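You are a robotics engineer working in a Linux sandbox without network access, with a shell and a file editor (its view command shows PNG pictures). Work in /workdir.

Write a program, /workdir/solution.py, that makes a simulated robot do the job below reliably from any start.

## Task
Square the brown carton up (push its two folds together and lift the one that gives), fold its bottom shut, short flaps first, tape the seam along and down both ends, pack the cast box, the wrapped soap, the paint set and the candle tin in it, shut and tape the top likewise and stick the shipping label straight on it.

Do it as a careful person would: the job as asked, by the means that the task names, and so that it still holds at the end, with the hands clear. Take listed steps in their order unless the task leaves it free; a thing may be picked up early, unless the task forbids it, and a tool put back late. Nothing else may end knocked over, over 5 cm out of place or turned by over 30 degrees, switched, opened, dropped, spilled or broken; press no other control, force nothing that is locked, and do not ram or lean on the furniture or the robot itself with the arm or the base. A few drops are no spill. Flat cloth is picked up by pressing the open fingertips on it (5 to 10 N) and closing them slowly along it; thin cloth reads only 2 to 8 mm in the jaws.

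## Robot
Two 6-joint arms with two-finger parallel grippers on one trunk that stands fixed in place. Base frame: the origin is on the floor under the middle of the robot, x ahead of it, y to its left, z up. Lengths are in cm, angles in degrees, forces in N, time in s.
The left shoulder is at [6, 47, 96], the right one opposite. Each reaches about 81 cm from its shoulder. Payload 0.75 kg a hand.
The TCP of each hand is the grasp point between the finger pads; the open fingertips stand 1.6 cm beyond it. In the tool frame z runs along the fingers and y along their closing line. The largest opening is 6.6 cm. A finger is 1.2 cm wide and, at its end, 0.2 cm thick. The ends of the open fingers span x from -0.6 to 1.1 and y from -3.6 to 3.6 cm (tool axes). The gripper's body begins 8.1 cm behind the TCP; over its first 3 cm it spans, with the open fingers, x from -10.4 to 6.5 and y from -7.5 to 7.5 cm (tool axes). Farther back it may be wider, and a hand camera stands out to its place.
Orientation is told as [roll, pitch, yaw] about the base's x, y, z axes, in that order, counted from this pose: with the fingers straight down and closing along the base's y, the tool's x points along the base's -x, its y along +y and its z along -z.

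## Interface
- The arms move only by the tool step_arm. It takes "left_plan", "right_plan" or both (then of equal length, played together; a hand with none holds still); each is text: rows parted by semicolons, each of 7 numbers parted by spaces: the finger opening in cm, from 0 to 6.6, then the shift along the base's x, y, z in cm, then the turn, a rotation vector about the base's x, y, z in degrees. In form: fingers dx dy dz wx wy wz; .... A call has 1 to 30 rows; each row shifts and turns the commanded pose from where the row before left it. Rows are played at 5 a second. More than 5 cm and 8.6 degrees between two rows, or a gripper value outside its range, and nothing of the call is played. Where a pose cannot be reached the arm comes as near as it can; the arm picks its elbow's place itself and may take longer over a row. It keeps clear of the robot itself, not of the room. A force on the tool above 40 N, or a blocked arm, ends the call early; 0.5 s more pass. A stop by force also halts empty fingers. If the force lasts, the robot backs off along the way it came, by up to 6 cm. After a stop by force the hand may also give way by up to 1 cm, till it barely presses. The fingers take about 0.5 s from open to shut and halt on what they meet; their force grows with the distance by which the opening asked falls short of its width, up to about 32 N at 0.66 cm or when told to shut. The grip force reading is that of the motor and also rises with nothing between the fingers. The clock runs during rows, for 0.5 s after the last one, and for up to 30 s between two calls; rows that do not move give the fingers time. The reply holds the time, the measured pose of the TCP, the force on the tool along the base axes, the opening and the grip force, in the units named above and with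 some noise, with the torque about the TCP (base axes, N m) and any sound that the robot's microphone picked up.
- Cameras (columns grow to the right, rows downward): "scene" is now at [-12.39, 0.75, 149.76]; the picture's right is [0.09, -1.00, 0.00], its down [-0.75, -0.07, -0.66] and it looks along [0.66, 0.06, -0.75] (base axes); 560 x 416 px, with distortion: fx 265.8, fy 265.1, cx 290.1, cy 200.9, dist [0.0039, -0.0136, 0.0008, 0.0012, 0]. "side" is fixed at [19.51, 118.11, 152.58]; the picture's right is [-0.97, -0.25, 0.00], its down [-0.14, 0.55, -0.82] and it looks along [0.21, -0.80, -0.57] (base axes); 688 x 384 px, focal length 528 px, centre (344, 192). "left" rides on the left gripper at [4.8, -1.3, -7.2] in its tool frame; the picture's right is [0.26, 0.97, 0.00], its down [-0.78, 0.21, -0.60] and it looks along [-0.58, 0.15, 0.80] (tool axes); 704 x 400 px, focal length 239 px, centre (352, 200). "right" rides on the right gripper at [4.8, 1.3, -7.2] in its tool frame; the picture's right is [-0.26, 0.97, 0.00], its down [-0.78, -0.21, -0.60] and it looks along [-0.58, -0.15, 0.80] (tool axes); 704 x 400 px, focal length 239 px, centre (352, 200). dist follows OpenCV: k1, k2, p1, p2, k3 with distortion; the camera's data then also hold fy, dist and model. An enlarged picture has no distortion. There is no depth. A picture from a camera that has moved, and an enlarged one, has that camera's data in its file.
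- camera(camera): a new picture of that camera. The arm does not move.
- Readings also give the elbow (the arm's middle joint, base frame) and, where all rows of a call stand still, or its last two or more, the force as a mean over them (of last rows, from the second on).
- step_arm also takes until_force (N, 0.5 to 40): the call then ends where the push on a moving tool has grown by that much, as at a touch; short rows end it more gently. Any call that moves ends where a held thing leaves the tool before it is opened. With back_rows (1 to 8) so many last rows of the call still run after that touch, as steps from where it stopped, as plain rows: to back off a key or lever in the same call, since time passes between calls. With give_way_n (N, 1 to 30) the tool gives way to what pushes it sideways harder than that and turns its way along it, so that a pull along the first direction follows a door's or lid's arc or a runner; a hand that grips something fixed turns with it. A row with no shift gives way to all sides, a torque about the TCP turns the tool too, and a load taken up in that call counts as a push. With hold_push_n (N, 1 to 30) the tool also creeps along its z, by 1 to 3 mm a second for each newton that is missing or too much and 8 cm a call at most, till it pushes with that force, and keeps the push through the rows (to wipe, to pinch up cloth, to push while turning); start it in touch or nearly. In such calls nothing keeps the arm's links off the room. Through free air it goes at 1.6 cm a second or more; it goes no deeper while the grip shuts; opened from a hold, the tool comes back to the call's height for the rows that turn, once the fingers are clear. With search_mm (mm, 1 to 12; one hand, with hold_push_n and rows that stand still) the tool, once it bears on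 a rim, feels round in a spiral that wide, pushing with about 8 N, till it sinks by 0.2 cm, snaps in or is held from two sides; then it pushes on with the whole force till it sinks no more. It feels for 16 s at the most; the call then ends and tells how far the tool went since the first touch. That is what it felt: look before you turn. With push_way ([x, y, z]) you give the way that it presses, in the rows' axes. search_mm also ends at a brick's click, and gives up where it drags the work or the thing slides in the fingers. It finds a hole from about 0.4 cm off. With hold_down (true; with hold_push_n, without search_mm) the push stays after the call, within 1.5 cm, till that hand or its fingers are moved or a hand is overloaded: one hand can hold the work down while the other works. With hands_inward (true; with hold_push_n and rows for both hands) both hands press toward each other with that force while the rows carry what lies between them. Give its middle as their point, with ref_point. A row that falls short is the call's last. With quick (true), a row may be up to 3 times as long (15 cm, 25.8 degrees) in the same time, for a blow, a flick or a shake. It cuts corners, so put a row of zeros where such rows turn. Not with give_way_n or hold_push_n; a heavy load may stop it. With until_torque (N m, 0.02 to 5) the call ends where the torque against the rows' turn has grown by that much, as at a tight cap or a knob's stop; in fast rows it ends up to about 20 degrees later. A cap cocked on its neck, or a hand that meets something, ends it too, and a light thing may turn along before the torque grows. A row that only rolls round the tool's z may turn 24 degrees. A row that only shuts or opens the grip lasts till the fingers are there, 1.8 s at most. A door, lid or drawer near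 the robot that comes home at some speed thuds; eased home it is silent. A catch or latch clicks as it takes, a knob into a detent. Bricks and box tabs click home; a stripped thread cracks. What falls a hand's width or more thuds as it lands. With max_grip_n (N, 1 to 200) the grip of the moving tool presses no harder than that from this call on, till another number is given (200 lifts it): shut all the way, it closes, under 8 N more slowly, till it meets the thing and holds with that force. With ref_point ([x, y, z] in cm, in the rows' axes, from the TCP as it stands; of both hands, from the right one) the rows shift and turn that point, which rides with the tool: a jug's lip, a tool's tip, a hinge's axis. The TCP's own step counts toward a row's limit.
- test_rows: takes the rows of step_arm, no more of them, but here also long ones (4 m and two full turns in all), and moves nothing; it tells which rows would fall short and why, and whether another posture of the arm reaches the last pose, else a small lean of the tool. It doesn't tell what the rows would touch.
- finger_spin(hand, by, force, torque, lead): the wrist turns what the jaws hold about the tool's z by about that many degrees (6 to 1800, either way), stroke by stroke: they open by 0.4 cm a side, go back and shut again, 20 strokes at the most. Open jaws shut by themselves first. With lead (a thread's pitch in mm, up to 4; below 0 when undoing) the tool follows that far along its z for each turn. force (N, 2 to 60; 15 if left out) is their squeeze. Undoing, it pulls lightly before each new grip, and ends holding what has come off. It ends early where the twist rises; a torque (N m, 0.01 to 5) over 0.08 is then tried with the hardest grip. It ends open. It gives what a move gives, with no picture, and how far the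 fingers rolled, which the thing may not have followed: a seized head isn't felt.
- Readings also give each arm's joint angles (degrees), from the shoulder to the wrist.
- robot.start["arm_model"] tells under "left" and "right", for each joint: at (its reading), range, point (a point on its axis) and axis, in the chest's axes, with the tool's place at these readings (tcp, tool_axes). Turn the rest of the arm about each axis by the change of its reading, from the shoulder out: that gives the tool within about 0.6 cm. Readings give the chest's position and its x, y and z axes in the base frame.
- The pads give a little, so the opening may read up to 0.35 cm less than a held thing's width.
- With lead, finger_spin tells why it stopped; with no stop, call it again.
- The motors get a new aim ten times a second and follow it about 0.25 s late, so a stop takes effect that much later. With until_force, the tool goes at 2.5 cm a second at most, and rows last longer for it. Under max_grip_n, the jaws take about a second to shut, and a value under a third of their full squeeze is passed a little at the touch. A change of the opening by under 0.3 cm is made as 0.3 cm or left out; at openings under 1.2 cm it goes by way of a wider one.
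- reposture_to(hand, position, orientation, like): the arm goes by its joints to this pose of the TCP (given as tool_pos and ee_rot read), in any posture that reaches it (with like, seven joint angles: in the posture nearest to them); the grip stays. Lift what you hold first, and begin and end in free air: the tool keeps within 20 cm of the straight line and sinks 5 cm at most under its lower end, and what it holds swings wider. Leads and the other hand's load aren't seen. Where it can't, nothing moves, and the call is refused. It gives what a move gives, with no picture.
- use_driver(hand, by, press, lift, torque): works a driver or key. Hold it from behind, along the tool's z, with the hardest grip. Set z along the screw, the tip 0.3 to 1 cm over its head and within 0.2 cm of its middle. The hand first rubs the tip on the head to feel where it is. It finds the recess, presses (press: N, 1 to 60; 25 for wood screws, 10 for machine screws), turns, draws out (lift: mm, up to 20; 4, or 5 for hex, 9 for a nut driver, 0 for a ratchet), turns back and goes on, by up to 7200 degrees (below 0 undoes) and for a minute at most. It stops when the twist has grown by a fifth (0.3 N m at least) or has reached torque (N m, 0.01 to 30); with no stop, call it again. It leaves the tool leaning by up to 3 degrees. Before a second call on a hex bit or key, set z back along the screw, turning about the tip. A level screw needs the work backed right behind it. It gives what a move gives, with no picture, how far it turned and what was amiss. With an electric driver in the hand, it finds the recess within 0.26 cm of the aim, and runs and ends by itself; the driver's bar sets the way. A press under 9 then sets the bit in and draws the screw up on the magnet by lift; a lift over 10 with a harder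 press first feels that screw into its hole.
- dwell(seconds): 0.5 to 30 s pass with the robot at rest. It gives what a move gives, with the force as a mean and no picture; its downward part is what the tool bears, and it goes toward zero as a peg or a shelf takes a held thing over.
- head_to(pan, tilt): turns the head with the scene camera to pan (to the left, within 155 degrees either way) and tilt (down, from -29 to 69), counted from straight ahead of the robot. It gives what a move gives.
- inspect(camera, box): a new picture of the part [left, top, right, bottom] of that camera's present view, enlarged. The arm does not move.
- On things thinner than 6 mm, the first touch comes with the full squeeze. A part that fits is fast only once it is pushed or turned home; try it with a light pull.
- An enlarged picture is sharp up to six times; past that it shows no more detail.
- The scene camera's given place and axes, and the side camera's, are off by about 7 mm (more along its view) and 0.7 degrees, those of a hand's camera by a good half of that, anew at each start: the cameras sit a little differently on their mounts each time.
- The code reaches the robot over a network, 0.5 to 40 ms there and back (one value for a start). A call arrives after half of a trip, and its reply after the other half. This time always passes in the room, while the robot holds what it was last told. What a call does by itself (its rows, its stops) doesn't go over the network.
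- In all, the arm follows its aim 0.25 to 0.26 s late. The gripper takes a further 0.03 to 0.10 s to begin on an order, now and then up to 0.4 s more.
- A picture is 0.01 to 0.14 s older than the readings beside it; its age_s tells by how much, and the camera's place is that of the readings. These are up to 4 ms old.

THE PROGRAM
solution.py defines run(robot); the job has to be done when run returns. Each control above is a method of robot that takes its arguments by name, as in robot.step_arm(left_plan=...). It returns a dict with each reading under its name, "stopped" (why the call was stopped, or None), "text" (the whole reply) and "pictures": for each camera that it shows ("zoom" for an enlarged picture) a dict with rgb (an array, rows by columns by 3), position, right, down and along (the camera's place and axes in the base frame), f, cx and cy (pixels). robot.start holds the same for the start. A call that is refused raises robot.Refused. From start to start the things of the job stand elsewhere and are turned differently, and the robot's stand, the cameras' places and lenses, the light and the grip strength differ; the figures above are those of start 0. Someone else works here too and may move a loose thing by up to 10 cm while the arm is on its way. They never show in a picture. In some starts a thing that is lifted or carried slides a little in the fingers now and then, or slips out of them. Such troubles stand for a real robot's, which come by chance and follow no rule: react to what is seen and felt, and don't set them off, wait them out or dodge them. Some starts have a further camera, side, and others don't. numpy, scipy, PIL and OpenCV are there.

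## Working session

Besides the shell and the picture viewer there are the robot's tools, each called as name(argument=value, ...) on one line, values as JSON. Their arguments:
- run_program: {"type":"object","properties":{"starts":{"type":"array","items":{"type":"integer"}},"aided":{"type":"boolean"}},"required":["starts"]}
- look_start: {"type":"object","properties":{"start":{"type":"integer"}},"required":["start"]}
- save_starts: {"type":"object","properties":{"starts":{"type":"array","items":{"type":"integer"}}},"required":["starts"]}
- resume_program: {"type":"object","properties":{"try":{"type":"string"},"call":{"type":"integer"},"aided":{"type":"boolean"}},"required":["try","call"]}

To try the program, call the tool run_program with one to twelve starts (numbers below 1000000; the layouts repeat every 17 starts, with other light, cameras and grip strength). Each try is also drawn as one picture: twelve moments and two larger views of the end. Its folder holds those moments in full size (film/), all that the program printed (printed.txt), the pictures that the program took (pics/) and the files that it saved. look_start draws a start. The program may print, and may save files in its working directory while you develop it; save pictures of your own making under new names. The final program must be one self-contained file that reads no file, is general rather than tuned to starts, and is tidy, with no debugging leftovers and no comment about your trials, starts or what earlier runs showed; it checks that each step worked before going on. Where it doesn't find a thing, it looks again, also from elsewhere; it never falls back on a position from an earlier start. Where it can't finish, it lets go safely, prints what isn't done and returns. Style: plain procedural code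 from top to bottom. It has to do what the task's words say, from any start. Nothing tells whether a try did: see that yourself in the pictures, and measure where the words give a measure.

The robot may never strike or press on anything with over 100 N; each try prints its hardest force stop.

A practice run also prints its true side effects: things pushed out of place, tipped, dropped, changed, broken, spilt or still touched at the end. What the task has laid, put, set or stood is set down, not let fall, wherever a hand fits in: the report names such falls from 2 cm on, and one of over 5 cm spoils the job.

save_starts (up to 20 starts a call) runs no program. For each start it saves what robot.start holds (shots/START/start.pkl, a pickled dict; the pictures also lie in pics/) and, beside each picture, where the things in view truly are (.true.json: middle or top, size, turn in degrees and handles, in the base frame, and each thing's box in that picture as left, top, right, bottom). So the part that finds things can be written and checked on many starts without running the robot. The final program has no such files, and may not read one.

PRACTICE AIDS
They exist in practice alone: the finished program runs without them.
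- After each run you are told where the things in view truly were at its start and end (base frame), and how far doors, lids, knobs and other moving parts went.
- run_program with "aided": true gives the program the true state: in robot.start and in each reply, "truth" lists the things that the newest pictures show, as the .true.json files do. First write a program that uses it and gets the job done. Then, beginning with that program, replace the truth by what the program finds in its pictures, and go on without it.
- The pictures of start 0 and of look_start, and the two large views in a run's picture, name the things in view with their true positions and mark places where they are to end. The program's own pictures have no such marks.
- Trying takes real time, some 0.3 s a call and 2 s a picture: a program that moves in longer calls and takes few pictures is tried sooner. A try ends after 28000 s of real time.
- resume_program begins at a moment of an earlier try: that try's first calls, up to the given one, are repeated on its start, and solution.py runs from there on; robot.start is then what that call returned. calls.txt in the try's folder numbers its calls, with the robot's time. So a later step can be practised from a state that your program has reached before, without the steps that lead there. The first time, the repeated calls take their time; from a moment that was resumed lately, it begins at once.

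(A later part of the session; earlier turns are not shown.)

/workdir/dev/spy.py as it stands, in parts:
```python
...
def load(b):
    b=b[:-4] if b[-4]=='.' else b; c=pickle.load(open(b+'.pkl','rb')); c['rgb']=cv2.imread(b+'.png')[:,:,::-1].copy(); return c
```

```bash
cd /workdir; cat dev/src/85_pack.py dev/src/90_label.py dev/src/99.py; cat build; cat dev/extra.py
```

```text
# ---------------------------------------------------------------- turning the carton over
DIAGONAL = 34.6  # degrees between the carton's length and the line through two opposite corners
GRIP_BEFORE, GRIP_AFTER, ALOFT = 84.3, 81.1, 96.0  # heights of that line
SHELL = sheet(22.6, 15.7, (TABLE - GRIP_BEFORE, 0, GRIP_AFTER - TABLE))


def rolled_axes(place, rolled):
    return rz(place[2]) @ turn(rolled * rz(-DIAGONAL)[:, 0])


def at_corners(place, z, dip, rolled=0, squeeze=1.2):
    """Open hands astride two opposite upright edges, the carton rolled about the line between them."""
    axes, inset = rolled_axes(place, rolled), 0.707 * (OPEN / 2 + squeeze)
    return {h: (spot(place, 0, 0, z) + axes @ (s * (11.3 - inset), -s * (7.85 - inset), 0),
                axes @ lean(45 + 90 * s, min(dip, 52.5 + 7.5 * s))) for h, s in SIDE.items()}


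def lifting(middle, count):
    return [at_corners(S.carton + (middle - S.carton) * t, 87.5 + (ALOFT - 87.5) * t**0.6, 60 - 45 * t**3)
            for t in np.linspace(0, 1, count + 1)]


def rolling(middle, count):
    return [at_corners(middle, ALOFT, 15 * cos_sin(rolled)[0], rolled) for rolled in np.linspace(0, 180, count + 1)[1:]]


def lowering(middle, end, dip, count):
    return [at_corners(middle + (end - middle) * min(1, 2 * t), ALOFT + (GRIP_AFTER + 1.6 - ALOFT) * t,
                       -15 - (dip - 15) * min(1, 2 * t), 180) for t in np.linspace(0, 1, count + 1)[1:]]


def upright_place(end):
    return end + (0, 0, 180 - 2 * DIAGONAL)


def plan_turning():
    def room_aloft(middle, least):
        swept = np.vstack([SHELL @ rolled_axes((0, 0, 0), rolled).T for rolled in range(0, 181, 30)]) + ALOFT * UP
        return least_of(least, lambda: slack(rolling(middle, 9)[::-1] + lifting(middle, 4)[1:], least),
                        lambda: floor_room(swept, [middle]))

    def room_below(option, least):
        end, dip = option
        leaving = at_corners(end, GRIP_AFTER + 8, -dip, 180, -3)
        return least_of(least, lambda: end[0] - S.table_x[0] - 10, lambda: floor_room(STANDING, [upright_place(end)]),
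                        lambda: slack(lowering(middle, end, dip, 4)[::-1] + [leaving], least),
                        lambda: slack([pinching(upright_place(end))]))

    middle = choose(places_near(np.array([38, -6, 120]), range(100, 141, 10)), room_aloft)[0]
    return middle, *choose([(cost + 0.01 * abs(dip - 48), (end, dip)) for cost, end in places_near(middle, range(90, 141, 10))
                            for dip in (36, 48, 60)], room_below)[0]


def turn_over():
    """Squeeze the carton between two corners and roll it over in the air."""
    S.width.update(left=OPEN, right=OPEN)
    come_to_carton(lambda place: at_corners(place, GRIP_BEFORE + 9, 60, squeeze=-3.5))
    S.flaps["hinge"] = UPRIGHT
    middle, end, dip = plan_turning()
    move(**at_corners(S.carton, GRIP_BEFORE, 60, squeeze=-2), cm=1.6)
    press(**at_corners(S.carton, GRIP_BEFORE, 60), cm=0.5)
    st('in')  #dev
    press(**per_hand(lifting(middle, 10)), cm=1.5)
    st('up')  #dev
    press(**per_hand(rolling(middle, 24)), cm=1.5, degrees=6)
    st('180')  #dev
    press(**per_hand(lowering(middle, end, dip, 10)), cm=1.2, degrees=4)
    press(**at_corners(end, GRIP_AFTER + 0.5, -dip, 180, 0.9), cm=0.3)
    st('down')  #dev
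    press(**at_corners(end, GRIP_AFTER - 0.2, -dip, 180, -2), cm=0.5)
    move(**at_corners(end, GRIP_AFTER + 12, -dip, 180, -5))
    note_carton(upright_place(end), short=0, left=0, right=0)
    see_carton()


# ---------------------------------------------------------------- packing
# The hand, where a thing goes (u, v, height of its underside) and the hand's dip. All stay clear of the short flaps' swing.
BERTHS = {"lower": ("left", 2.5, 2.5, 74.6, 76), "upper": ("left", 1.1, 2.5, 77.4, 76),
          "candle tin": ("left", 2.0, -4.3, 74.6, 90), "paint set": ("right", -3.7, 0.6, 74.6, 88)}
GRIP_DEPTH = 1.6
SPREAD_FLAP = grid(np.linspace(-11, 11, 9), (-14,), (UPRIGHT - 3.5,))


def spreading(place, angle):
    c, s = cos_sin(angle)
    return spot(place, 0, 5.5 * s - HALF_WIDTH, UPRIGHT + 0.35 + 5.5 * c), lean(place[2] + 90, 60)


def into_carton(place, name):
    """The way of a hand over a long flap, down the middle of the carton and aside to a thing's place."""
    h, u, v, base, dip = S.berths[name]
    z = base + GOODS[name][2] - GRIP_DEPTH
    way = [(0, -20, 91.5), (0, -5, 90.5), (0, -0.5, 87)] if h == "left" else [(0, 14, 95), (0, 0.8, 94.5), (0, 0.5, 88)]
    way += [(u / 2, -2 if name == "candle tin" else 0, 84), (u, v, max(z, 76.5) + 3.3)]
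    return [(spot(place, *point), lean(place[2] + 90, dip, 180)) for point in way + [(u, v, z)]]


def holds_on(name, place):
    """The holds on a thing on the table, each with its hand's points and its room; the roomiest come first."""
    h, *_, dip = S.berths[name]
    point, holds = spot(place, 0, 0, TABLE + GOODS[name][2] - GRIP_DEPTH), []
    others = [block for key, block in S.blocks.items() if key not in ("table", "carton") and key[0] != name]
    for heading, slant, tilt in grid(range(0, 360, 30) if name == "candle tin" else (place[2], place[2] + 180),
                                     (0, -12, 14), (0, -8, 8)):
        pose = point, rz(heading) @ rx(tilt) @ lean(0, dip + slant, 180)
        points = hand_points(pose, GOODS[name][1] + 1.5)
        room = min(reach(h, pose) / 4, reach(h, shifted(pose, 9 * UP)) / 4, clearance(points, others) + 0.5, 2)
        holds.append((pose, points, room - 0.02 * abs(slant) - 0.05 * abs(tilt)))
    return sorted(holds, key=lambda hold: -hold[2])


def best_hold(holds, place):
    """The best of some holds with the carton at a place, and its room."""
    block = carton_block(place)
    return max(((pose, min(room, clearance(points, [block]))) for pose, points, room in holds), key=lambda pair: pair[1])


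def picking_room(name):
    holds = holds_on(name, S.places[name])
    holds = [(pose, points, room + 2 - holds[0][2]) for pose, points, room in holds[:6]]
    return lambda place, least: best_hold(holds, place)[1]


def stowing_room(name):
    return lambda place, least: slack([{S.berths[name][0]: pose} for pose in into_carton(place, name)], least, left=5.5)


def spreading_room(place, least):
    return least_of(least, lambda: slack([{"left": spreading(place, angle)} for angle in (40, -120)], least, left=0),
                    lambda: floor_room(SPREAD_FLAP, [place]) + 1)


def first_and_later(first, *later):
    """The room for the next piece of work; it counts for more where the carton can stay for the later ones."""
    def room_of(place, least):
        room = first(place, least)
        if min(room, 2) > max(least, 1.3):
            room = min(room, max(1.3, least_of(1.3, *[lambda f=f: f(place, 1.3) for f in later])))
        return room

    return room_of


def spread_left_flap():
    """Bend the left flap outward, while the right hand holds the carton, to make room for the hands."""
    S.width["left"] = 0
    travel(left=shifted(spreading(S.carton, 40), 8 * UP))
    move(left=spreading(S.carton, 40))
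    press(left=[spreading(S.carton, angle) for angle in range(30, -121, -10)], cm=0.9)
    st('spread', 'left')  #dev
    press(left=[shifted(S.goal["left"], rz(S.carton[2]) @ way) for way in ((0, -4, 1.5), (0, -7, 9))], cm=1.2)
    note_carton(left=-61)


def pick_up(name):
    h, (length, width, height) = S.berths[name][0], GOODS[name]
    for _ in range(4):
        S.width[h] = min(OPEN, width + 1.5)
        come_to(name, lambda place: {h: shifted(best_hold(holds_on(name, place), S.carton)[0], 9 * UP)})
        hold = best_hold(holds_on(name, S.places[name]), S.carton)[0]
        arrive(**{h: backed(hold, GRIP_DEPTH + 1.5)})
        if press(**{h: hold}, cm=0.5) and behind(h)[2] < 0.7:
            jaws(force=15, **{h: 0})
            st('holds', h)  #dev
            if abs(opening(h) - width) < 0.7 and lift(9, h) and opening(h) > width - 0.7:
                S.load[h] = [(placed(cuboid(length, width, TABLE, TABLE + height), S.places[name]) - hold[0]) @ hold[1]]
                S.taken_from[h] = hold, 9
                forget(name)
                return
        st('missed', h)  #dev
        jaws(**{h: min(OPEN, width + 1.5)})
        lift(6, h)
        park(h)
    raise Trouble("I cannot take hold of the " + name)


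def stow(name):
    """Set the held thing down in the carton; tells whether it was still in the hand."""
    h, width = S.berths[name][0], GOODS[name][1]
    come_to_carton(lambda place: {h: into_carton(place, name)[0]})
    held = opening(h) > width - 0.7
    if held:
        way = into_carton(S.carton, name)
        if move(**{h: way[1:-1]}, cm=1.8):
            press(**{h: shifted(way[-1], -0.2 * UP)}, cm=0.5)
        st('set', h)  #dev
        jaws(**{h: width + 0.9})
        press(**{h: [shifted(S.goal[h], 2 * UP)] + way[-2::-1]}, cm=1.8)
    S.load[h] = []
    return held


def pack():
    """Pack the things, those near the carton first; it is slid aside where it is in a hand's way."""
    names = sorted(GOODS, key=lambda name: (name == "paint set", S.places[name][1]))
    S.berths = BERTHS | dict(zip([name for name in names if name not in BERTHS], (BERTHS["lower"], BERTHS["upper"])))
    headings = range(150, 201, 10)
    note_carton(left=-61)
    rooms = [room(name) for name in names for room in (picking_room, stowing_room)]
    place = place_for(first_and_later(lambda p, least: min(spreading_room(p, least), max(rooms[0](p, least), 1)), *rooms), headings)
    note_carton(left=0)
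    shift_carton(place, spread_left_flap)
    for i, name in enumerate(names):
        for _ in range(3):
            bring_carton(first_and_later(picking_room(name), *rooms[2 * i + 1:]), headings)
            pick_up(name)
            bring_carton(first_and_later(*rooms[2 * i + 1:]), headings)
            if stow(name):
                break
            survey_again(LYING[name][0])
        else:
            raise Trouble("the %s slips out of the fingers" % name)
        S.taken.add(name)
    park(); zoom(spot(S.carton, 0, 0, 82), 13); log(*['%s %s %.0f' % (n[:4], (np.array(D.truth[n]['centre']) - spot(true_carton(), 0, 0, 0)) @ rz(true_carton()[2]), D.truth[n]['tilt']) for n in S.taken if D.truth.get(n, {}).get('n') == D.n and true_carton() is not None])  #dev


# ---------------------------------------------------------------- the label
LID = UPRIGHT + 0.6
LABEL_ASIDE = -3.2
LABEL_EDGES = (LABEL_ASIDE - 3.8, LABEL_ASIDE + 3.8)
HELD_LABEL = [("white", np.vstack([grid((u,), LABEL_EDGES, (z,)) for u, z in ((5.5, 95.3), (0, 94), (-4.9, 91.1))]))]
STUCK_LABEL = [("white", grid((-5.7, 5.7), LABEL_EDGES, (LID,)))]


def at_label(place, depth, up=0):
    """The left fingers above and below the label's near edge, so deep along it."""
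    return spot(place, depth - 8.3, 0, 81.6 + up), lean(place[2], 22, 90)


def laying_label(place, slope):
    """The left hand with the label's far end on the carton."""
    c, s = cos_sin(slope)
    return spot(place, 9.9 * c - 5.7, LABEL_ASIDE, LID + 0.1 + 9.9 * s), lean(place[2] + 180, 35, 90)


def on_label(place, u, height):
    return spot(place, u, LABEL_ASIDE, LID + height), lean(place[2] - 90, 65)


def labelling_room(place, least):
    taking = np.vstack([hand_points(at_label(S.places["feeder"], *way), 3.5) for way in ((1.5, 0), (-3, 0), (-8.5, 4))])
    return least_of(least, lambda: clearance(taking, [(place, 11.3, 7.9, LID)]) + 0.5,
                    lambda: slack([{"left": laying_label(place, slope), "right": on_label(place, -4, 0)} for slope in (12, 60)], least))


def take_label():
    S.width["left"] = 3.5
    come_to("feeder", lambda place: {"left": at_label(place, -6, 7)})
    come_to("feeder", lambda place: {"left": at_label(place, -4, 1)})
    feeder = S.places["feeder"]
    arrive(left=at_label(feeder, -2.5, 0.2))
    press(left=at_label(feeder, 1.5), cm=0.7)
    jaws(left=0)
    st('label', 'left')  #dev
    press(left=[at_label(feeder, -0.5, 1), at_label(feeder, -8.5, 4)], cm=0.6)
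    press(left=at_label(feeder, -10, 18), cm=1.5)
    S.load["left"], S.taken_from["left"] = [grid((-3.8, 3.8), (-2, 2), (5, 9.9))], (at_label(feeder, 1.5, 0.5), 14)


def see_label(shape, z):
    place, fit = locate(view(spot(S.carton, 0, LABEL_ASIDE, z), 11), shape, S.carton, 3, 24)
    log('  label', place - S.carton, '%.2f' % fit, D.truth.get('shipping label', {}).get('centre'), D.truth.get('shipping label', {}).get('yaw'), true_carton())  #dev
    return place - S.carton if fit > 0.5 else None


def stick_label():
    for _ in range(3):
        take_label()
        travel(left=(spot(S.carton, 4, LABEL_ASIDE, 95), lean(S.carton[2] + 180, 8, 90)))
        askew = see_label(HELD_LABEL, 93)
        if askew is not None:
            break
        jaws(left=3.5)
        S.load["left"] = []
    else:
        raise Trouble("I cannot take the label")
    S.width["right"] = 2
    come_to_carton(lambda place: {"left": shifted(laying_label(place - askew, 48), 4 * UP),
                                  "right": shifted(on_label(place, -5, 7), rz(place[2]) @ (-3, 8, 0))})
    arrive(left=shifted(laying_label(S.carton - askew, 48), 1.5 * UP))
    press(left=[laying_label(S.carton - askew, slope) for slope in (48, 40, 30, 20, 12)], cm=0.7)
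    move(right=[on_label(S.carton, -3.8, 5), on_label(S.carton, -3.8, 1.3)])
    press(right=on_label(S.carton, -3.8, 0), cm=0.4)
    st('pressed', 'right')  #dev
    jaws(left=1.5)
    S.load["left"] = []
    press(left=[shifted(S.goal["left"], rz(S.carton[2]) @ way) for way in ((4, 0, 0.5), (7, -3, 8))], cm=0.7)
    park("left")
    lift(1.5, "right")
    S.width["right"] = 3
    press(right=[on_label(across(S.carton, v), u, height) for u in (-2.8, 2.8) for v in (0, -2.5, 2.5)
                 for height in (1.6, 0, 0, 1.6)], cm=0.9)
    lift(6, "right")
    see_carton()
    askew = see_label(STUCK_LABEL, LID)
    if askew is None or abs(askew[2]) > 8:
        S.doubts.append("the label may not lie straight on the carton")


# ---------------------------------------------------------------- the job
def look_around():
    del S.blocks["unknown"], S.blocks["behind"]
    look_over_table()
    for side in (1, -1):
        survey_again(side)


def closing_room(place, least):
    return least_of(least, lambda: folding_room(place, least), lambda: taping_room(place, least))


def finishing_room(place, least):
    return least_of(least, lambda: labelling_room(place, least), lambda: closing_room(place, least))


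def let_go():
    """Set down what the hands hold and take them out of the way."""
    S.busy = set()
    for h in HANDS:
        try:
            if S.load[h]:
                put_back(h)
            jaws(**{h: OPEN})
            back_off({h: 5 * UP})
            park(h)
        except (Trouble, S.robot.Refused):
            print("The %s hand stays where it is." % h)


STEPS = [("matching arms and camera", calibrate), ("finding the things", look_around), ("squaring the carton up", square_up),
         ("standing it on end", stand_on_end), ("shutting and taping the bottom", lambda: shut_and_tape(closing_room)),
         ("turning it over", turn_over), ("packing", pack), ("shutting and taping the top", lambda: shut_and_tape(finishing_room)),
         ("sticking the label on", stick_label)]


def run(robot):
    begin(robot)
    for i, (_, step) in enumerate(STEPS):
        try:
            step()
        except (Trouble, robot.Refused, ValueError, cv2.error) as trouble:
            print("Stopped: %s. Not done: %s." % (trouble, ", ".join(words for words, _ in STEPS[i:])))
            let_go()
            return
    print("Finished" + "".join(", but " + doubt for doubt in S.doubts) + ".")
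#!/usr/bin/env python3
"""build [final] | build [RUN STEP] [-u LAST]; lines ending in #dev are dropped from the final"""
import sys,glob,pickle,os,re
os.chdir('/workdir'); a=sys.argv[1:]
src=''.join(open(f).read() for f in sorted(glob.glob('dev/src/*.py')))
clean=''.join(l for l in src.splitlines(True) if not l.rstrip().endswith('#dev')).rstrip()+'\n'
open('dev/sol.py','w').write(clean)
if a==['final']: open('solution.py','w').write(clean); compile(clean,'s','exec'); print('final',len(clean.splitlines()),'lines'); sys.exit()
until=None; resume=None
if '-u' in a: i=a.index('-u'); until=int(a[i+1]); a=a[:i]+a[i+2:]
if a:
    run=os.path.basename(sorted(glob.glob('runs/'+a[0]+('' if '_' in a[0] else '*')))[0]); resume=(run,int(a[1]))
    print('try',run,'call',pickle.load(open('runs/%s/ck/%02d.pkl'%resume,'rb'))['n'])
src+='\nimport sys; sys.path.insert(0,"/workdir/dev")\nfrom spy import log,st,D,flaps,drive\nexec(open("/workdir/dev/extra.py").read())\ndef run(robot): drive(robot,globals(),%r,%r)\n'%(resume,until)
compile(src,'s','exec'); open('solution.py','w').write(src)

TN={'feeder':'label feeder','tape gun':'red tape gun','flat carton':'brown carton'}
def true_error(name,p):
    t=D.truth.get(TN.get(name,name))
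    if not t or t['n']!=D.n: return ''
    return 'err %s'%np.r_[p[:2]-t['centre'][:2],wrap(p[2]-t['yaw']-90*(name in('feeder','flat carton')),180)*(name!='candle tin')]
def true_carton(p=None):
    T=D.truth; b=T.get('brown carton'); t=T.get('brown carton inside')
    if not b or not t or b['n']!=D.n: return None
    f=np.array(b['centre'],float); n=rz(b['yaw']+90)[:2,0]; n=n*np.sign(n@(np.array(t['top'][:2])-f[:2]))
    c=np.r_[f[:2]+7.65*n,180+wrap(b['yaw'],180)]
    return c if p is None else np.r_[p[:2]-c[:2],wrap(p[2]-c[2],180)]
def true_gun(guess):
    t=D.truth['red tape gun']; c=np.array(t['centre'],float); hd=np.array(t['handles'][0],float)-c
    def f(w):
        R=turn(w)@guess; A=np.abs(R[2])@[15.35,6.25,2.9]
        return np.r_[(R@GH-hd)/0.06,(np.degrees(np.arccos(np.clip(R[2,2],-1,1)))-t['tilt'])/0.4,(A-(t['foot_top_z'][1]-t['foot_top_z'][0])/2)/0.15,w/30]
    return c,turn(least_squares(f,np.zeros(3)).x)@guess
def gun_report(tag,h='right'):
    if D.truth.get('red tape gun',{}).get('n')!=D.n: return log(tag,S.heard[-40:])
    p,R=where(h); G=R@GUN_IN_HAND; c,Rg=true_gun(G); C=true_carton(); C=S.carton if C is None else C; o=spot(C,0,0,S.flaps['hinge']+.55); Rc=rz(C[2])
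    kin=p-R@TCP_TO_TIP+G@(ROLLER-GRIP); true=c+Rg@ROLLER; f=lambda v,d=1:'('+','.join('%.*f'%(d,x) for x in v)+')'
    log(tag.replace(' ',''),'true',f((true-o)@Rc),'-kin',f((true-kin)@Rc),'dR',f(turn_of(G.T@Rg),0),'T%.2f'%(np.array(S.reply[h+'_torque'])@Rc)[1],'C',f(C-S.carton),''.join(w[0] for w in S.heard.replace('heard','').replace(':',' ').split())[-12:])
GH=np.array([-9.36,-1.66,0]); ROL=np.array([14.15,-5.05,0.1])

def far_wall_shot():
    pose=(spot(S.carton,-15,3,S.flaps['hinge']+3),lean(S.carton[2]+180,80,180))
    try:
        if slack([{'right':pose}])>1.5: travel(right=pose); ask('camera',camera='right'); park()
        else: log('no far shot')
    except Trouble as e: log('no far shot',e)
```

```bash
cd /workdir; cat /tmp/exp.py | head -50; python3 - <<'E'
import pickle
o=pickle.load(open('runs/083_start10/out.pkl','rb'))
print(len(o))
print(o[0][:5], o[0][6][:900])
E
cat dev/spy.py
```

```text
def run(robot):
    begin(robot); del S.blocks["unknown"], S.blocks["behind"]
    park()
    import pickle; out=[]
    h='right'
    for x,y in ((22,-46.4),(24.5,-47),(22,-38),(22,-30),(20.5,-46)):
      for heading in (90,-90,60,-120,120,-60):
        for slant in (0,-20,20):
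          for tilt in (0,12,24):
            t=tilt*np.sign(np.sin(np.radians(heading)))
            R=rz(heading)@rx(-t)@lean(0,90+slant,180)
            if R[0,2]>0.3: R=rz(heading)@rx(t)@lean(0,90+slant,180)
            if (rz(heading)@rx(-t)@lean(0,90,180))[0,2]>0.01: R=rz(heading)@rx(t)@lean(0,90+slant,180)
            pose=(np.array([x,y,75.6]),R)
            if reach(h,pose)<2: continue
            path=[shifted(pose,(6,0,16))]+[shifted(pose,d*UP) for d in np.arange(10,-2.1,-1)]
            keep=S.goal[h],S.aim[h],S.lag[h].copy(); S.width[h]=4.9
            rows=rows_for(h,path); S.goal[h],S.aim[h],S.lag[h]=keep
            try: r=robot.test_rows(right_plan=rows); text=r['text']
            except robot.Refused as e: text='REFUSED '+str(e)
            out.append((x,y,heading,slant,tilt,pose,text))
    pickle.dump(out,open('out.pkl','wb'))
257
(22, -46.4, 90, 0, 0) right hand would fall short: row 4, 5, 6, 7, 8, 9, 10, 11, 12, 13, 14 (row 4: the arm would meet the robot's body; short by 1.1 cm and 1.0 degrees; no clear posture reaches the last pose from here; it does with the tool turned by [0.0, 30.0, -1.0] degrees about the base axes)
"""dev harness: logs, keeps pictures and truth, checkpoints between steps"""
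import os,pickle,sys,time,traceback,shutil,numpy as np,cv2
np.set_printoptions(precision=2,suppress=True,linewidth=170)
D=type('D',(),{})(); D.n=0; D.truth={}; D.tag=''; D.hist=[]; D.fine=0
def log(*a):
    with open('log.txt','a') as f: print('%3d'%D.n,*a,file=f)
QUIET=('left_','right_','clock','chest','head','left joints','right joints','stops so far','stopped in')
class Spy:
    def __init__(s,robot,M): s.r=robot; s.M=M; s.start=robot.start; s.Refused=robot.Refused; s.note(robot.start)
    def note(s,r):
        if 'clock' in r: D.clock=r['clock']
        for t in r.get('truth',[]): D.truth[t['name']]=dict(t,t=D.clock,n=D.n)
    def __getattr__(s,name):
        def f(**kw):
            r=getattr(s.r,name)(**kw); S=s.M['S']
            if name!='test_rows': D.n+=1
            s.note(r); who='<'.join(x.name for x in traceback.extract_stack()[::-1] if x.name not in('f','ask','play','press','move','zoom','<lambda>','<listcomp>','<dictcomp>'))
            who='<'.join(who.split('<')[:2])
            D.hist.append(dict(n=D.n,name=name,who=who,kw=kw,r={k:v for k,v in r.items() if k not in('pictures','truth')},goal=dict(getattr(S,'goal',{})),fl=flaps()))
            if name=='step_arm':
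                extra=[l[:150] for l in r['text'].split('\n') if not l.startswith(QUIET)]
                if r['stopped'] or extra: log('  !',who,(r['stopped'] or '').replace('stopped in ','').replace('the force on the tool','F')[:60],extra or '')
            for k,c in r.get('pictures',{}).items():
                if name=='step_arm': continue
                os.makedirs('my',exist_ok=True); b='my/%03d_%s_%s'%(D.n,k[0],who.replace('<','-'))
                cv2.imwrite(b+'.png',c['rgb'][:,:,::-1])
                pickle.dump(dict({a:v for a,v in c.items() if a!='rgb'},truth=dict(D.truth),S={a:v for a,v in vars(S).items() if a!='robot'},n=D.n),open(b+'.pkl','wb'))
            return r
        return f
def f1(v,d=1): return '('+','.join('%.*f'%(d,x) for x in v)+')'
def flaps():
    s=[''.join(w[0] if w!='back' else 'k' for w in n.split()[2:])+'=%.0f'%t['now'] for n,t in D.truth.items() if n.startswith('brown carton ') and 'now' in t and t['n']==D.n and abs(t['now'])>3 and 'back wall' not in n]
    b=D.truth.get('brown carton')
    return ' '.join(sorted(s,key=lambda x:(x[1],x[0])))+(' | %s %.0f %.0f'%(f1(b['centre']),b['yaw'],b['tilt']) if b and b['n']==D.n else '')
def st(tag,*hs,pos=False):
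    M=D.M; S=M['S']
    log(tag,*['%s%s e%s F%s%s'%(h[0],f1(M['where'](h)[0]) if pos else '',f1(M['behind'](h)),f1(S.reply[h+'_force'],0),' w%.1f'%S.reply[h+'_width'] if S.reply[h+'_width']<6.3 else '') for h in hs or M['HANDS']],flaps())
def drive(robot,M,resume=None,until=None):
    S=M['S']; D.M=M; steps=M['STEPS']; names=[s[0] if isinstance(s[0],str) else s[0].__name__ for s in steps]; k=0; D.clock=0; os.makedirs('ck',exist_ok=True); t0=time.time()
    if resume:
        for f in os.listdir(f'/workdir/runs/{resume[0]}/ck'): 
            if int(f[:2])<=resume[1]: shutil.copy(f'/workdir/runs/{resume[0]}/ck/{f}','ck')
        k=resume[1]; ck=pickle.load(open('ck/%02d.pkl'%k,'rb')); vars(S).update(ck['S']); D.n=ck['n']; D.truth=ck['truth']; S.robot=Spy(robot,M)
    else: M['begin'](Spy(robot,M))
    try:
        for i in range(k,len(steps) if until is None else until+1):
            pickle.dump(dict(S={a:v for a,v in vars(S).items() if a!='robot'},n=D.n,truth=D.truth),open('ck/%02d.pkl'%i,'wb'))
            log('== %d %s  t=%.0f wall=%.0f'%(i,names[i],D.clock,time.time()-t0)); steps[i][1]()
        pickle.dump(dict(S={a:v for a,v in vars(S).items() if a!='robot'},n=D.n,truth=D.truth),open('ck/%02d.pkl'%(i+1),'wb')); log('== END t=%.0f wall=%.0f'%(D.clock,time.time()-t0),flaps())
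    except Exception as e:
        log('FAILED',repr(e),flaps(),'' if type(e).__name__=='Trouble' else ''.join(traceback.format_exc().splitlines(True)[-8:]))
    finally: pickle.dump(D.hist,open('hist.pkl','wb'))
def load(b):
    b=b[:-4] if b[-4]=='.' else b; c=pickle.load(open(b+'.pkl','rb')); c['rgb']=cv2.imread(b+'.png')[:,:,::-1].copy(); return c
```

```bash
cd /workdir; python3 - <<'E'
import pickle,re,numpy as np
o=pickle.load(open('runs/083_start10/out.pkl','rb'))
from collections import defaultdict
T=defaultdict(dict)
for x,y,h,s,t,pose,text in o:
    m=re.search(r'row (\d+)',text)
    first=int(m.group(1)) if m and 'fall short' in text else 99
    why='B' if "body" in text else ('R' if first<99 else '')
    T[(x,y,h)][(s,t)]=('ok' if first==99 else '%+d%s'%(12-first+1,why))
keys=[(s,t) for s in (0,-20,20) for t in (0,12,24)]
print(' '*18,*['%7s'%('%d/%d'%k) for k in keys])
for k,v in T.items(): print('%-18s'%str(k),*['%7s'%v.get(kk,'.') for kk in keys])
print(o[-1][6][:300])
E
```

```text
                       0/0    0/12    0/24   -20/0  -20/12  -20/24    20/0   20/12   20/24
(22, -46.4, 90)        +9B     +6B      ok    +10B     +7B      ok     +9B     +6B      ok
(22, -46.4, -90)       +9B     +6B      ok     +9B     +6B      ok    +10B     +7B      ok
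(22, -46.4, 60)        +9B     +6B     +2B       .     +9B     +6B     +7B     +3B      ok
(22, -46.4, -120)      +9B     +5B      ok     +6B     +2B      ok       .     +8B     +6B
(22, -46.4, 120)       +9B     +6B      ok     +8B     +2B      ok       .     +8B     +6B
(22, -46.4, -60)       +9B     +5B     +1B       .     +9B     +6B     +8B     +3B      ok
(24.5, -47, 90)        +4B      ok      ok     +5B      ok      ok     +4B      ok      ok
(24.5, -47, -90)       +3B      ok      ok     +3B      ok      ok     +4B      ok      ok
(24.5, -47, 60)        +3B      ok      ok     +8B     +3B      ok      ok      ok      ok
(24.5, -47, -120)      +2B      ok      ok      ok      ok      ok     +7B     +2B      ok
(24.5, -47, 120)       +3B      ok      ok      ok      ok      ok     +6B     +2B      ok
(24.5, -47, -60)       +4B      ok      ok     +7B     +2B      ok      ok      ok      ok
(22, -38, 90)          +7B     +6B      ok     +9B     +6B      ok     +7B     +6B      ok
(22, -38, -90)         +7B     +5B      ok     +7B     +6B      ok     +9B     +6B      ok
(22, -38, 60)          +7B     +6B     +2B       .     +8B     +7B     +6B     +3B      ok
(22, -38, -120)        +7B     +5B      ok     +6B     +2B      ok       .     +7B     +4B
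(22, -38, 120)         +7B     +5B      ok     +6B     +2B      ok     +7B     +6B     +4B
(22, -38, -60)         +7B     +5B     +1B     +7B     +6B     +4B     +6B     +3B      ok
(22, -30, 90)          +7B     +5B      ok     +8B     +6B      ok     +7B     +6B      ok
(22, -30, -90)         +7B     +5B      ok     +7B     +6B      ok     +8B     +6B      ok
(22, -30, 60)          +7B     +6B     +2B       .     +7B     +6B       .     +3B      ok
(22, -30, -120)        +7B     +5B      ok     +6B      ok      ok       .     +7B     +5B
(22, -30, 120)         +7B     +5B      ok     +6B     +2B      ok     +7B     +6B     +4B
(22, -30, -60)         +7B     +5B      ok     +7B     +6B     +4B     +6B     +3B      ok
(20.5, -46, 90)       +11B    +10B     +9B    +11B    +10B     +9B    +11B    +10B    +10B
(20.5, -46, -90)      +11B    +10B     +9B    +11B    +10B     +9B    +11B    +10B     +9B
(20.5, -46, 60)       +11B    +10B     +8B       .    +10B     +9B    +10B     +9B     +7B
(20.5, -46, -120)     +11B    +10B     +9B    +10B    +10B     +9B       .    +10B     +9B
(20.5, -46, 120)      +11B    +10B     +7B    +10B     +9B     +7B       .    +10B     +9B
(20.5, -46, -60)      +11B     +9B     +7B       .    +10B     +9B    +10B     +9B     +7B
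right hand would fall short: row 6, 7, 8, 9, 10, 11, 12, 13, 14 (row 6: the arm would meet the robot's body; short by 0.5 cm and 0.0 degrees; another posture of the arm reaches the last pose)
```

```bash
cd /workdir; ls runs | tail -14; ls runs/082_start192/my | head -80 | tr '\n' ' '; ls runs/082_start192/film | head -20; for r in 078* 079* 080*; do :; done; ls runs/078*/my runs/079*/my 2>/dev/null | tr '\n' ' ' | cut -c1-1500
```

```text
081_start173
081_start174
081_start175
081_start176
081_start177
082_start187
082_start189
082_start190
082_start191
082_start192
082_start197
082_start202
082_start203
083_start10
002_s_aim_head-begin.pkl 002_s_aim_head-begin.png 004_z_calibrate-drive.pkl 004_z_calibrate-drive.png 005_z_calibrate-drive.pkl 005_z_calibrate-drive.png 007_z_calibrate-drive.pkl 007_z_calibrate-drive.png 008_z_calibrate-drive.pkl 008_z_calibrate-drive.png 010_z_calibrate-drive.pkl 010_z_calibrate-drive.png 011_z_calibrate-drive.pkl 011_z_calibrate-drive.png 013_z_calibrate-drive.pkl 013_z_calibrate-drive.png 014_z_calibrate-drive.pkl 014_z_calibrate-drive.png 016_z_calibrate-drive.pkl 016_z_calibrate-drive.png 017_z_calibrate-drive.pkl 017_z_calibrate-drive.png 019_z_calibrate-drive.pkl 019_z_calibrate-drive.png 020_z_calibrate-drive.pkl 020_z_calibrate-drive.png 022_z_calibrate-drive.pkl 022_z_calibrate-drive.png 023_z_calibrate-drive.pkl 023_z_calibrate-drive.png 025_z_calibrate-drive.pkl 025_z_calibrate-drive.png 026_z_calibrate-drive.pkl 026_z_calibrate-drive.png 028_z_view-look_over_table.pkl 028_z_view-look_over_table.png 029_z_view-survey.pkl 029_z_view-survey.png 030_z_view-survey.pkl 030_z_view-survey.png 031_z_view-see_tube.pkl 031_z_view-see_tube.png 041_z_view-see_tube.pkl 041_z_view-see_tube.png 048_z_view-walls_have_risen.pkl 048_z_view-walls_have_risen.png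 053_z_view-see_tube.pkl 053_z_view-see_tube.png 068_z_view-see_tube.pkl 068_z_view-see_tube.png 077_z_view-see_carton.pkl 077_z_view-see_carton.png 079_z_view-find_carton.pkl 079_z_view-find_carton.png 086_z_view-see_carton.pkl 086_z_view-see_carton.png 088_z_view-find_carton.pkl 088_z_view-find_carton.png 100_z_view-find_carton.pkl 100_z_view-find_carton.png 107_z_view-find_carton.pkl 107_z_view-find_carton.png 110_z_view-look_again.pkl 110_z_view-look_again.png 146_z_view-see_carton.pkl 146_z_view-see_carton.png 147_z_tape_seen-shut_and_tape.pkl 147_z_tape_seen-shut_and_tape.png 149_r_far_wall_shot-shut_and_tape.pkl 149_r_far_wall_shot-shut_and_tape.png 152_z_view-find_carton.pkl 152_z_view-find_carton.png 163_z_view-see_carton.pkl 163_z_view-see_carton.png 165_z_view-find_carton.pkl 165_z_view-find_carton.png 177_z_view-see_carton.pkl 177_z_view-see_carton.png 179_z_view-look_again.pkl 179_z_view-look_again.png 00_0s.png
01_34s.png
02_81s.png
03_135s.png
04_197s.png
05_281s.png
06_353s.png
07_491s.png
08_678s.png
09_841s.png
10_990s.png
11_1103s.png
runs/078_start147/my: 104_z_view-look_again.pkl 104_z_view-look_again.png 144_z_view-find_carton.pkl 144_z_view-find_carton.png 145_z_tape_seam-drive.pkl 145_z_tape_seam-drive.png  runs/079_start147/my: 146_z_turn_over-drive.pkl 146_z_turn_over-drive.png 148_z_view-find_carton.pkl 148_z_view-find_carton.png 153_z_turn_over-drive.pkl 153_z_turn_over-drive.png 160_z_view-find_carton.pkl 160_z_view-find_carton.png 162_z_view-find_carton.pkl 162_z_view-find_carton.png 174_z_view-find_carton.pkl 174_z_view-find_carton.png 176_z_view-look_again.pkl 176_z_view-look_again.png 182_z_view-find_carton.pkl 182_z_view-find_carton.png 189_z_view-find_carton.pkl 189_z_view-find_carton.png 191_z_view-find_carton.pkl 191_z_view-find_carton.png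 196_z_pack-drive.pkl 196_z_pack-drive.png 199_z_view-look_again.pkl 199_z_view-look_again.png 207_z_view-find_carton.pkl 207_z_view-find_carton.png 212_z_pack-drive.pkl 212_z_pack-drive.png 214_z_view-look_again.pkl 214_z_view-look_again.png 220_z_view-find_carton.pkl 220_z_view-find_carton.png 225_z_pack-drive.pkl 225_z_pack-drive.png 227_z_view-look_again.pkl 227_z_view-look_again.png 233_z_view-find_carton.pkl 233_z_view-find_carton.png 238_z_pack-drive.pkl 238_z_pack-drive.png 240_z_view-find_carton.pkl 240_z_view-find_carton.png 247_z_view-find_carton.pkl 247_z_view-find_carton.png 249_z_view-find_carton.pkl 249_z_view-find_carton.png 261_z_view-find_carton.pkl 261_z_view-find_carton.png 271_z_view-look_again.pkl 271_z_view-look_again.png 273_z_vie
```

```bash
cd /workdir; cat dev/src/60_square.py; sed -n 1,30p dev/src/30_cal.py
```

```text
# ---------------------------------------------------------------- squaring the carton up
HALF_LENGTH, HALF_WIDTH, FLAP = 11.1, 7.65, 7.4
FLAT = sheet(24.4, 37.2, (TABLE + 0.5,), v=-7.5)
TUBE = sheet(24.4, 22.6, (TABLE + 0.5, TABLE + 8))
OVERHANG = np.array([(u, side * (11.3 + d), TABLE + d) for u in np.linspace(-12, 12, 7) for d in (2, 4, 7) for side in (1, -1)])


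def across(place, v):
    return np.r_[spot(place, 0, v, 0)[:2], place[2]]


def tube_shape(angle):
    """The lying carton, its side walls risen by an angle."""
    c, s = cos_sin(angle)
    return [("brown", np.vstack([cuboid(24.4, 22.3, TABLE, TABLE), cuboid(24.4, 22.3, *[TABLE + 0.3 + 15.1 * s] * 2, v=-15 * c)]))]


def see_tube(near, cm, degrees):
    """Find the lying carton; tells the angle at which its side walls stand."""
    picture = view(spot(near, 0, -5, TABLE + 5), 19 + cm)
    fits = []
    for angle in (2, *range(10, 50, 4), *range(50, 99, 8)):
        place, fit = locate(picture, tube_shape(angle), near, cm, degrees)
        sharpness = edge_fit(picture, *edge_points(picture, tube_shape(angle), place, False), place[None])[0]
        fits.append((fit + sharpness, fit, angle, place))
    _, fit, angle, place = max(fits, key=lambda found: found[0])
    log('  tube', angle, true_error('flat carton', place), '%.2f' % fit, flaps())  #dev
    if fit < 0.75:
        raise Trouble("I do not find the carton")
    c, s = cos_sin(angle)
    S.carton, S.blocks["carton"] = place, (across(place, -7.5 * c), 12.3, 11.3 + 7.5 * c, TABLE + 1 + 15.1 * s)
    return angle


def at_left_fold(place, u, dip=68, gap=0):
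    return spot(place, u, 11.4 + gap, TABLE + 0.6 * cos_sin(dip)[0]), lean(min(place[2] - 90, -92), dip)


def under_right_fold(place, angle, gap=0):
    c, s = cos_sin(angle)
    radius = np.interp(angle, (0, 20), (14.4, 13.9))
    return (spot(place, 0, -11.3 - radius * c - 1.6 * gap, TABLE + 0.25 + radius * s),
            lean(place[2] + 90, np.interp(angle, (30, 75), (60, 47))))


def astride_right_fold(place, angle, gap=0):
    """One finger behind the upper edge of the side wall; the other comes down on the upper wall."""
    c, s = cos_sin(angle)
    radius, dip = np.interp(angle, (55, 80), (15.4, 14.5)), np.interp(angle, (35, 60), (55, 74))
    R = lean(place[2] + 90, dip, 90)
    v = -11.3 - radius * c + 1.85 / np.tan(np.radians(max(dip, angle))) - 2.6 * gap
    return spot(place, 0, v, TABLE - 1.45 + radius * s) + R[:, 1] * OPEN / 2, R


def side_flaps(place, dip, tipped, out=0):
    """The hands on the tube's two near side flaps, with the tube tipped up about its far edge."""
    c, s = cos_sin(tipped)
    return {h: backed((spot(place, 12.2 - 22.6 * c + 11.3 * s, HALF_LENGTH * SIDE[h], TABLE + 22.6 * s + 11.3 * c),
                       lean(place[2], dip)), out) for h in HANDS}


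def to_side_flaps(place):
    return [raised(side_flaps(place, 32, 0, out), up) for out, up in ((4.5, 2.5), (3.5, 0.3), (0, 0))]


def dragging(place, h):
    return {h: (spot(place, 0, -7.5 + 3 * SIDE[h], TABLE + 0.6), lean(place[2] + 45 * SIDE[h], 90))}


def plan_squaring(risen, right_hand, may_drag):
    """Where to drag the flat carton, where to steer it while its walls rise, and where along its fold the left hand goes."""
    def room_of(option, least):
        flat, tube, u = option
        return least_of(least, lambda: flat[0] - S.table_x[0] - 7, lambda: floor_room(TUBE, [tube]) + 0.5,
                        lambda: 2 * floor_room(FLAT, np.linspace(S.carton, flat, 5)[2:]) + 1 if flat is not S.carton else 9,
                        lambda: floor_room(OVERHANG, [tube]) + 1,
                        lambda: slack([{"left": at_left_fold(flat, u, gap=1), "right": right_hand(flat, risen, 1)},
                                       {"left": at_left_fold(tube, u, 41), "right": astride_right_fold(tube, 136)},
                                       {"left": at_left_fold(tube, u, 54), "right": astride_right_fold(tube, 28, 1)}], least, left=0),
                        lambda: slack(to_side_flaps(across(tube, 6)), least),
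                        lambda: max(slack([dragging(p, h) for p in (S.carton, flat)]) for h in HANDS) + 1)

    flats = [(0, S.carton)] + [(cost + 0.6, place) for cost, place in places_near(S.carton, (S.carton[2],))
                               if may_drag and np.hypot(*(place - S.carton)[:2]) > 2]
    steers = [(0.015 * abs(slide) + 0.008 * abs(by) + 0.03 * abs(u - 1), slide, by, u) for slide in (0, 3, 6, 9, 12)
              for by in {0, round(5 - S.carton[2])} for u in (1, -2, 3)]
    return choose([(cost + more, (flat, across(flat, -slide) + (0, 0, by), u)) for cost, flat in flats
                   for more, slide, by, u in steers], room_of, 1.2)[0]


def drag_flat_carton(place):
    h = max(HANDS, key=lambda h: slack([dragging(p, h) for p in (S.carton, place)]))
    start, end = dragging(S.carton, h)[h], dragging(place, h)[h]
    way = (end[0] - start[0]) / np.linalg.norm(end[0] - start[0])
    S.width[h] = OPEN
    if travel(**{h: shifted(start, 5 * UP)}) and move(**{h: shifted(start, 1.5 * UP)}) and press(**{h: start}, cm=0.5):
        st('on', h)  #dev
        press(**{h: shifted(end, 0.5 * way)}, cm=1, hold_push_n=10)
    st('dragged', h)  #dev
    lift(4, h)


def walls_have_risen(place):
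    """With the right fold lifted, tells whether the upper wall has come up with it on the left."""
    picture = view(spot(place, 6, -4, TABLE + 10), 12)
    fit = colour_fit(picture, [("brown", grid((9, 10.5), (-7, -5, -3, -1), (TABLE + 12.3,)))], place[None])[0]
    log('  risen? %.2f' % fit, flaps())  #dev
    return fit > 0.6


def raise_walls(place, tube, u, risen, right_hand):
    """Push the folds together and take the right one up till the side walls stand; the left hand must end low."""
    dip = 41 if slack([{"left": at_left_fold(place, u, 41, 1)}], left=0) > 0.5 else 68
    start = {"left": shifted(at_left_fold(place, u, dip, 1), -0.3 * UP), "right": right_hand(place, risen, 1)}
    S.width.update(left=0, right=OPEN)
    if not (travel(**raised(start, 6)) and move(**raised(start, 1)) and press(**start, cm=0.35)):
        return False
    st('down')  #dev
    table = {h: np.clip(1.3 * behind(h)[2] + 0.1, 0, 0.9) * UP for h in HANDS}
    leftward, squeeze, top = rz(place[2])[:, 1], 0, max(risen, 56)

    def hands(at, left_dip, angle):
        inward = squeeze * max(0, 1 - angle / 56) * leftward
        return {"left": shifted(at_left_fold(at, u, left_dip), table["left"] - 0.3 * UP - inward),
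                "right": shifted(right_hand(at, angle), table["right"] * (angle < 10) + inward)}

    press(*[shifted(start[h], table[h]) for h in HANDS])
    for _ in range(3):
        press(**hands(place, dip, risen), cm=0.5)
        st('in')  #dev
        lack = 0.8 - (behind("left") - behind("right")) @ leftward
        if risen or lack < 0.2:
            break
        squeeze += min(0.7 * lack, 0.4)
    arc = [hands(place, dip, angle) for angle in np.linspace(risen, top, 9)]
    if not press(**per_hand(arc), cm=1.1, degrees=4):
        return False
    if not (risen or walls_have_risen(place)):
        press(**per_hand(arc[:0:-1] + [raised(start, 1)]), cm=1.1, degrees=4)
        return False
    rest = [hands(at, dip, top) for at in np.linspace(place, tube, 4)] + [hands(tube, 41, a) for a in (62, 70, 78, 86, 94)]
    return press(**per_hand(rest), cm=1.1, degrees=4) and np.linalg.norm(behind("right")) < 2.4


def fold_walls_over(tube):
    """Fold the side walls as far as they go, as they spring back by half a right angle; tells where the tube is left."""
    def room_of(place, least):
        return least_of(least, lambda: floor_room(OVERHANG, [place]) + 1, lambda: floor_room(TUBE, [place]) + 0.5,
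                        lambda: slack([{"right": astride_right_fold(place, 136)}] + to_side_flaps(place), least) - 0.5)

    press(left=[shifted(backed(S.goal["left"], cm), up * UP) for cm, up in ((3, 0.5), (9, 3), (18, 16))], cm=2.2)
    st('left', 'right')  #dev
    if press(right=[astride_right_fold(tube, angle) for angle in range(96, 137, 5)], cm=1):
        st('136', 'right')  #dev
        tube = choose([(0.03 * abs(tube[1] + v + 4), across(tube, v)) for v in range(0, 13, 2)], room_of, 1.2)[0]
        press(right=shifted(astride_right_fold(tube, 136), 0.3 * UP), cm=0.8)
        ask("dwell", seconds=9)
        press(right=[shifted(astride_right_fold(tube, angle), up * UP) for angle, up in
                     ((130, 0.8), (120, 1), (110, 1), (100, 1.2), (92, 1.4), (88, 3))], cm=1.3)
    return tube


def square_up():
    near, cm, degrees, drags = (np.mean(S.table_x) - 4, -3, 10), 18, 40, 0
    for _ in range(9):
        angle = see_tube(near, cm, degrees)
        if angle > 70:
            return
        risen, right_hand = (angle, astride_right_fold) if angle > 16 else (0, under_right_fold)
        near, tube, u = plan_squaring(risen, right_hand, angle < 8 and drags < 2)
        if near is not S.carton:
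            drag_flat_carton(near)
            drags += 1
        else:
            standing = raise_walls(near, tube, u, risen, right_hand)
            st('risen', *HANDS)  #dev
            if standing and risen:
                tube = fold_walls_over(tube)
            elif where("right")[0][2] > TABLE + 10:
                press(right=[shifted(right_hand(tube, a, (90 - a) / 60), 0.5 * UP) for a in range(84, 23, -10)], cm=1.5)
            near, S.blocks["carton"] = tube, (across(tube, -4), 12.3, 17, TABLE + 15.6)
        back_off({h: rz(near[2]) @ (0, 2 * SIDE[h], 4) for h in HANDS if where(h)[0][2] < 92})
        park()
        cm, degrees = 13, 30
    raise Trouble("the carton does not square up")


def standing_up(place, dip, count):
    """The tube turns with the hands in the air, comes down on an edge and is tipped the rest of the way."""
    end, tipped = np.r_[spot(place, -19.85, 0, 0)[:2], place[2]], dip - 26
    aloft = [raised(side_flaps(S.carton + (end - S.carton) * t, 32 + (dip - 32) * t, tipped * t), min(2.2, 12 * t))
             for t in np.linspace(0, 1, count + 1)[1:]]
    return aloft + [side_flaps(end, dip, angle) for angle in np.linspace(tipped, 90, count // 5 + 1)]


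def plan_standing():
    def room_of(option, least):
        place, dip = option
        return least_of(least, lambda: place[0] - S.table_x[0] - 8.5, lambda: slack(standing_up(place, dip, 5)[::-1], least),
                        lambda: floor_room(STANDING, [place + (0, 0, 90)]) - 0.5, lambda: slack([pinching(place + (0, 0, 90))]))

    return choose([(cost + 0.03 * (112 - dip), (place, dip)) for cost, place in places_near(S.carton, (0, 10, 20, 30))
                   for dip in (112, 104, 96)], room_of, 1.5)[0]


def stand_on_end():
    """Take the tube by two flaps and stand it up, the bottom end on top."""
    for _ in range(3):
        place, dip = plan_standing()
        S.width.update(left=4.5, right=4.5)
        way = to_side_flaps(S.carton)
        if travel(**way[0]) and move(**per_hand(way[1:]), cm=1.5):
            jaws(force=14, left=0, right=0)
            st('gripped')  #dev
            if min(opening(h) for h in HANDS) > 0.12:
                break
        jaws(left=4.5, right=4.5)
        move(**way[0])
        park()
        see_tube(S.carton, 13, 30)
    else:
        raise Trouble("I cannot take hold of the carton")
    way = standing_up(place, dip, 20)
    press(**per_hand(way[:20]), cm=1.6, degrees=4.8)
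    st('aloft')  #dev
    press(**per_hand(way[20:]), cm=0.6)
    st('stood')  #dev
    jaws(left=3.5, right=3.5)
    move(**{h: (S.goal[h][0] + 6 * UP, lean(place[2], dip - 15)) for h in HANDS})
    note_carton(place + (0, 0, 90))
    see_carton()


# ---------------------------------------------------------------- matching arms and camera
SHOW_POSES = [((27, 9, 87), -140, 50, -150), ((34, 12, 112), -70, 0, -150), ((46, 8, 90), -80, 20, -120),
              ((26, 8, 86), -100, 40, 0), ((43, 9, 86), -130, 40, 0), ((48, 38, 112), 80, 90, -150),
              ((33, 17, 113), -70, 50, 60), ((35, 41, 112), -60, 10, -120)]
FINGER = np.vstack([grid((-0.4, 0.6), (3.3, 3.45), (0,)), grid((-1.55, 1.2), (3.62, 4.8), (-3,))])
ONES = np.ones(3, np.float32)


def slopes(picture, blur=1.0):
    """How the logarithm of each colour changes to the right and downward."""
    image = cv2.GaussianBlur(np.log(picture["rgb"].astype(np.float32) + 20), (0, 0), blur)
    return np.gradient(image, axis=1), np.gradient(image, axis=0)


def finger_shift(picture, pose, sides, cm):
    """The shift in pixels, within so many cm, that lays the outlines of open fingers best on the picture's edges."""
    radius = int(cm * picture["f"] / np.linalg.norm(pose[0] - picture["eye"]))
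    right, down = slopes(picture)
    margin, fit = 300, np.zeros((2 * radius + 1,) * 2)
    for side in sides:
        corners = project(picture, pose[0] + FINGER * (1, side, 1) @ pose[1].T)
        hull = cv2.convexHull(corners.astype(np.float32), returnPoints=False)[:, 0]
        for a, b in zip(hull, np.roll(hull, -1)):
            if min(a, b) < 4:
                along = corners[b] - corners[a]
                length = np.linalg.norm(along)
                slope = right * np.float32(along[1] / length) - down * np.float32(along[0] / length)
                edge = np.pad(np.tanh(5 * np.sqrt(slope**2 @ ONES) + 2.5 * slope @ ONES), margin)
                for t in np.arange(0.5, length, 1.5) / length:
                    weight = 1 if max(a, b) > 3 else 3
```

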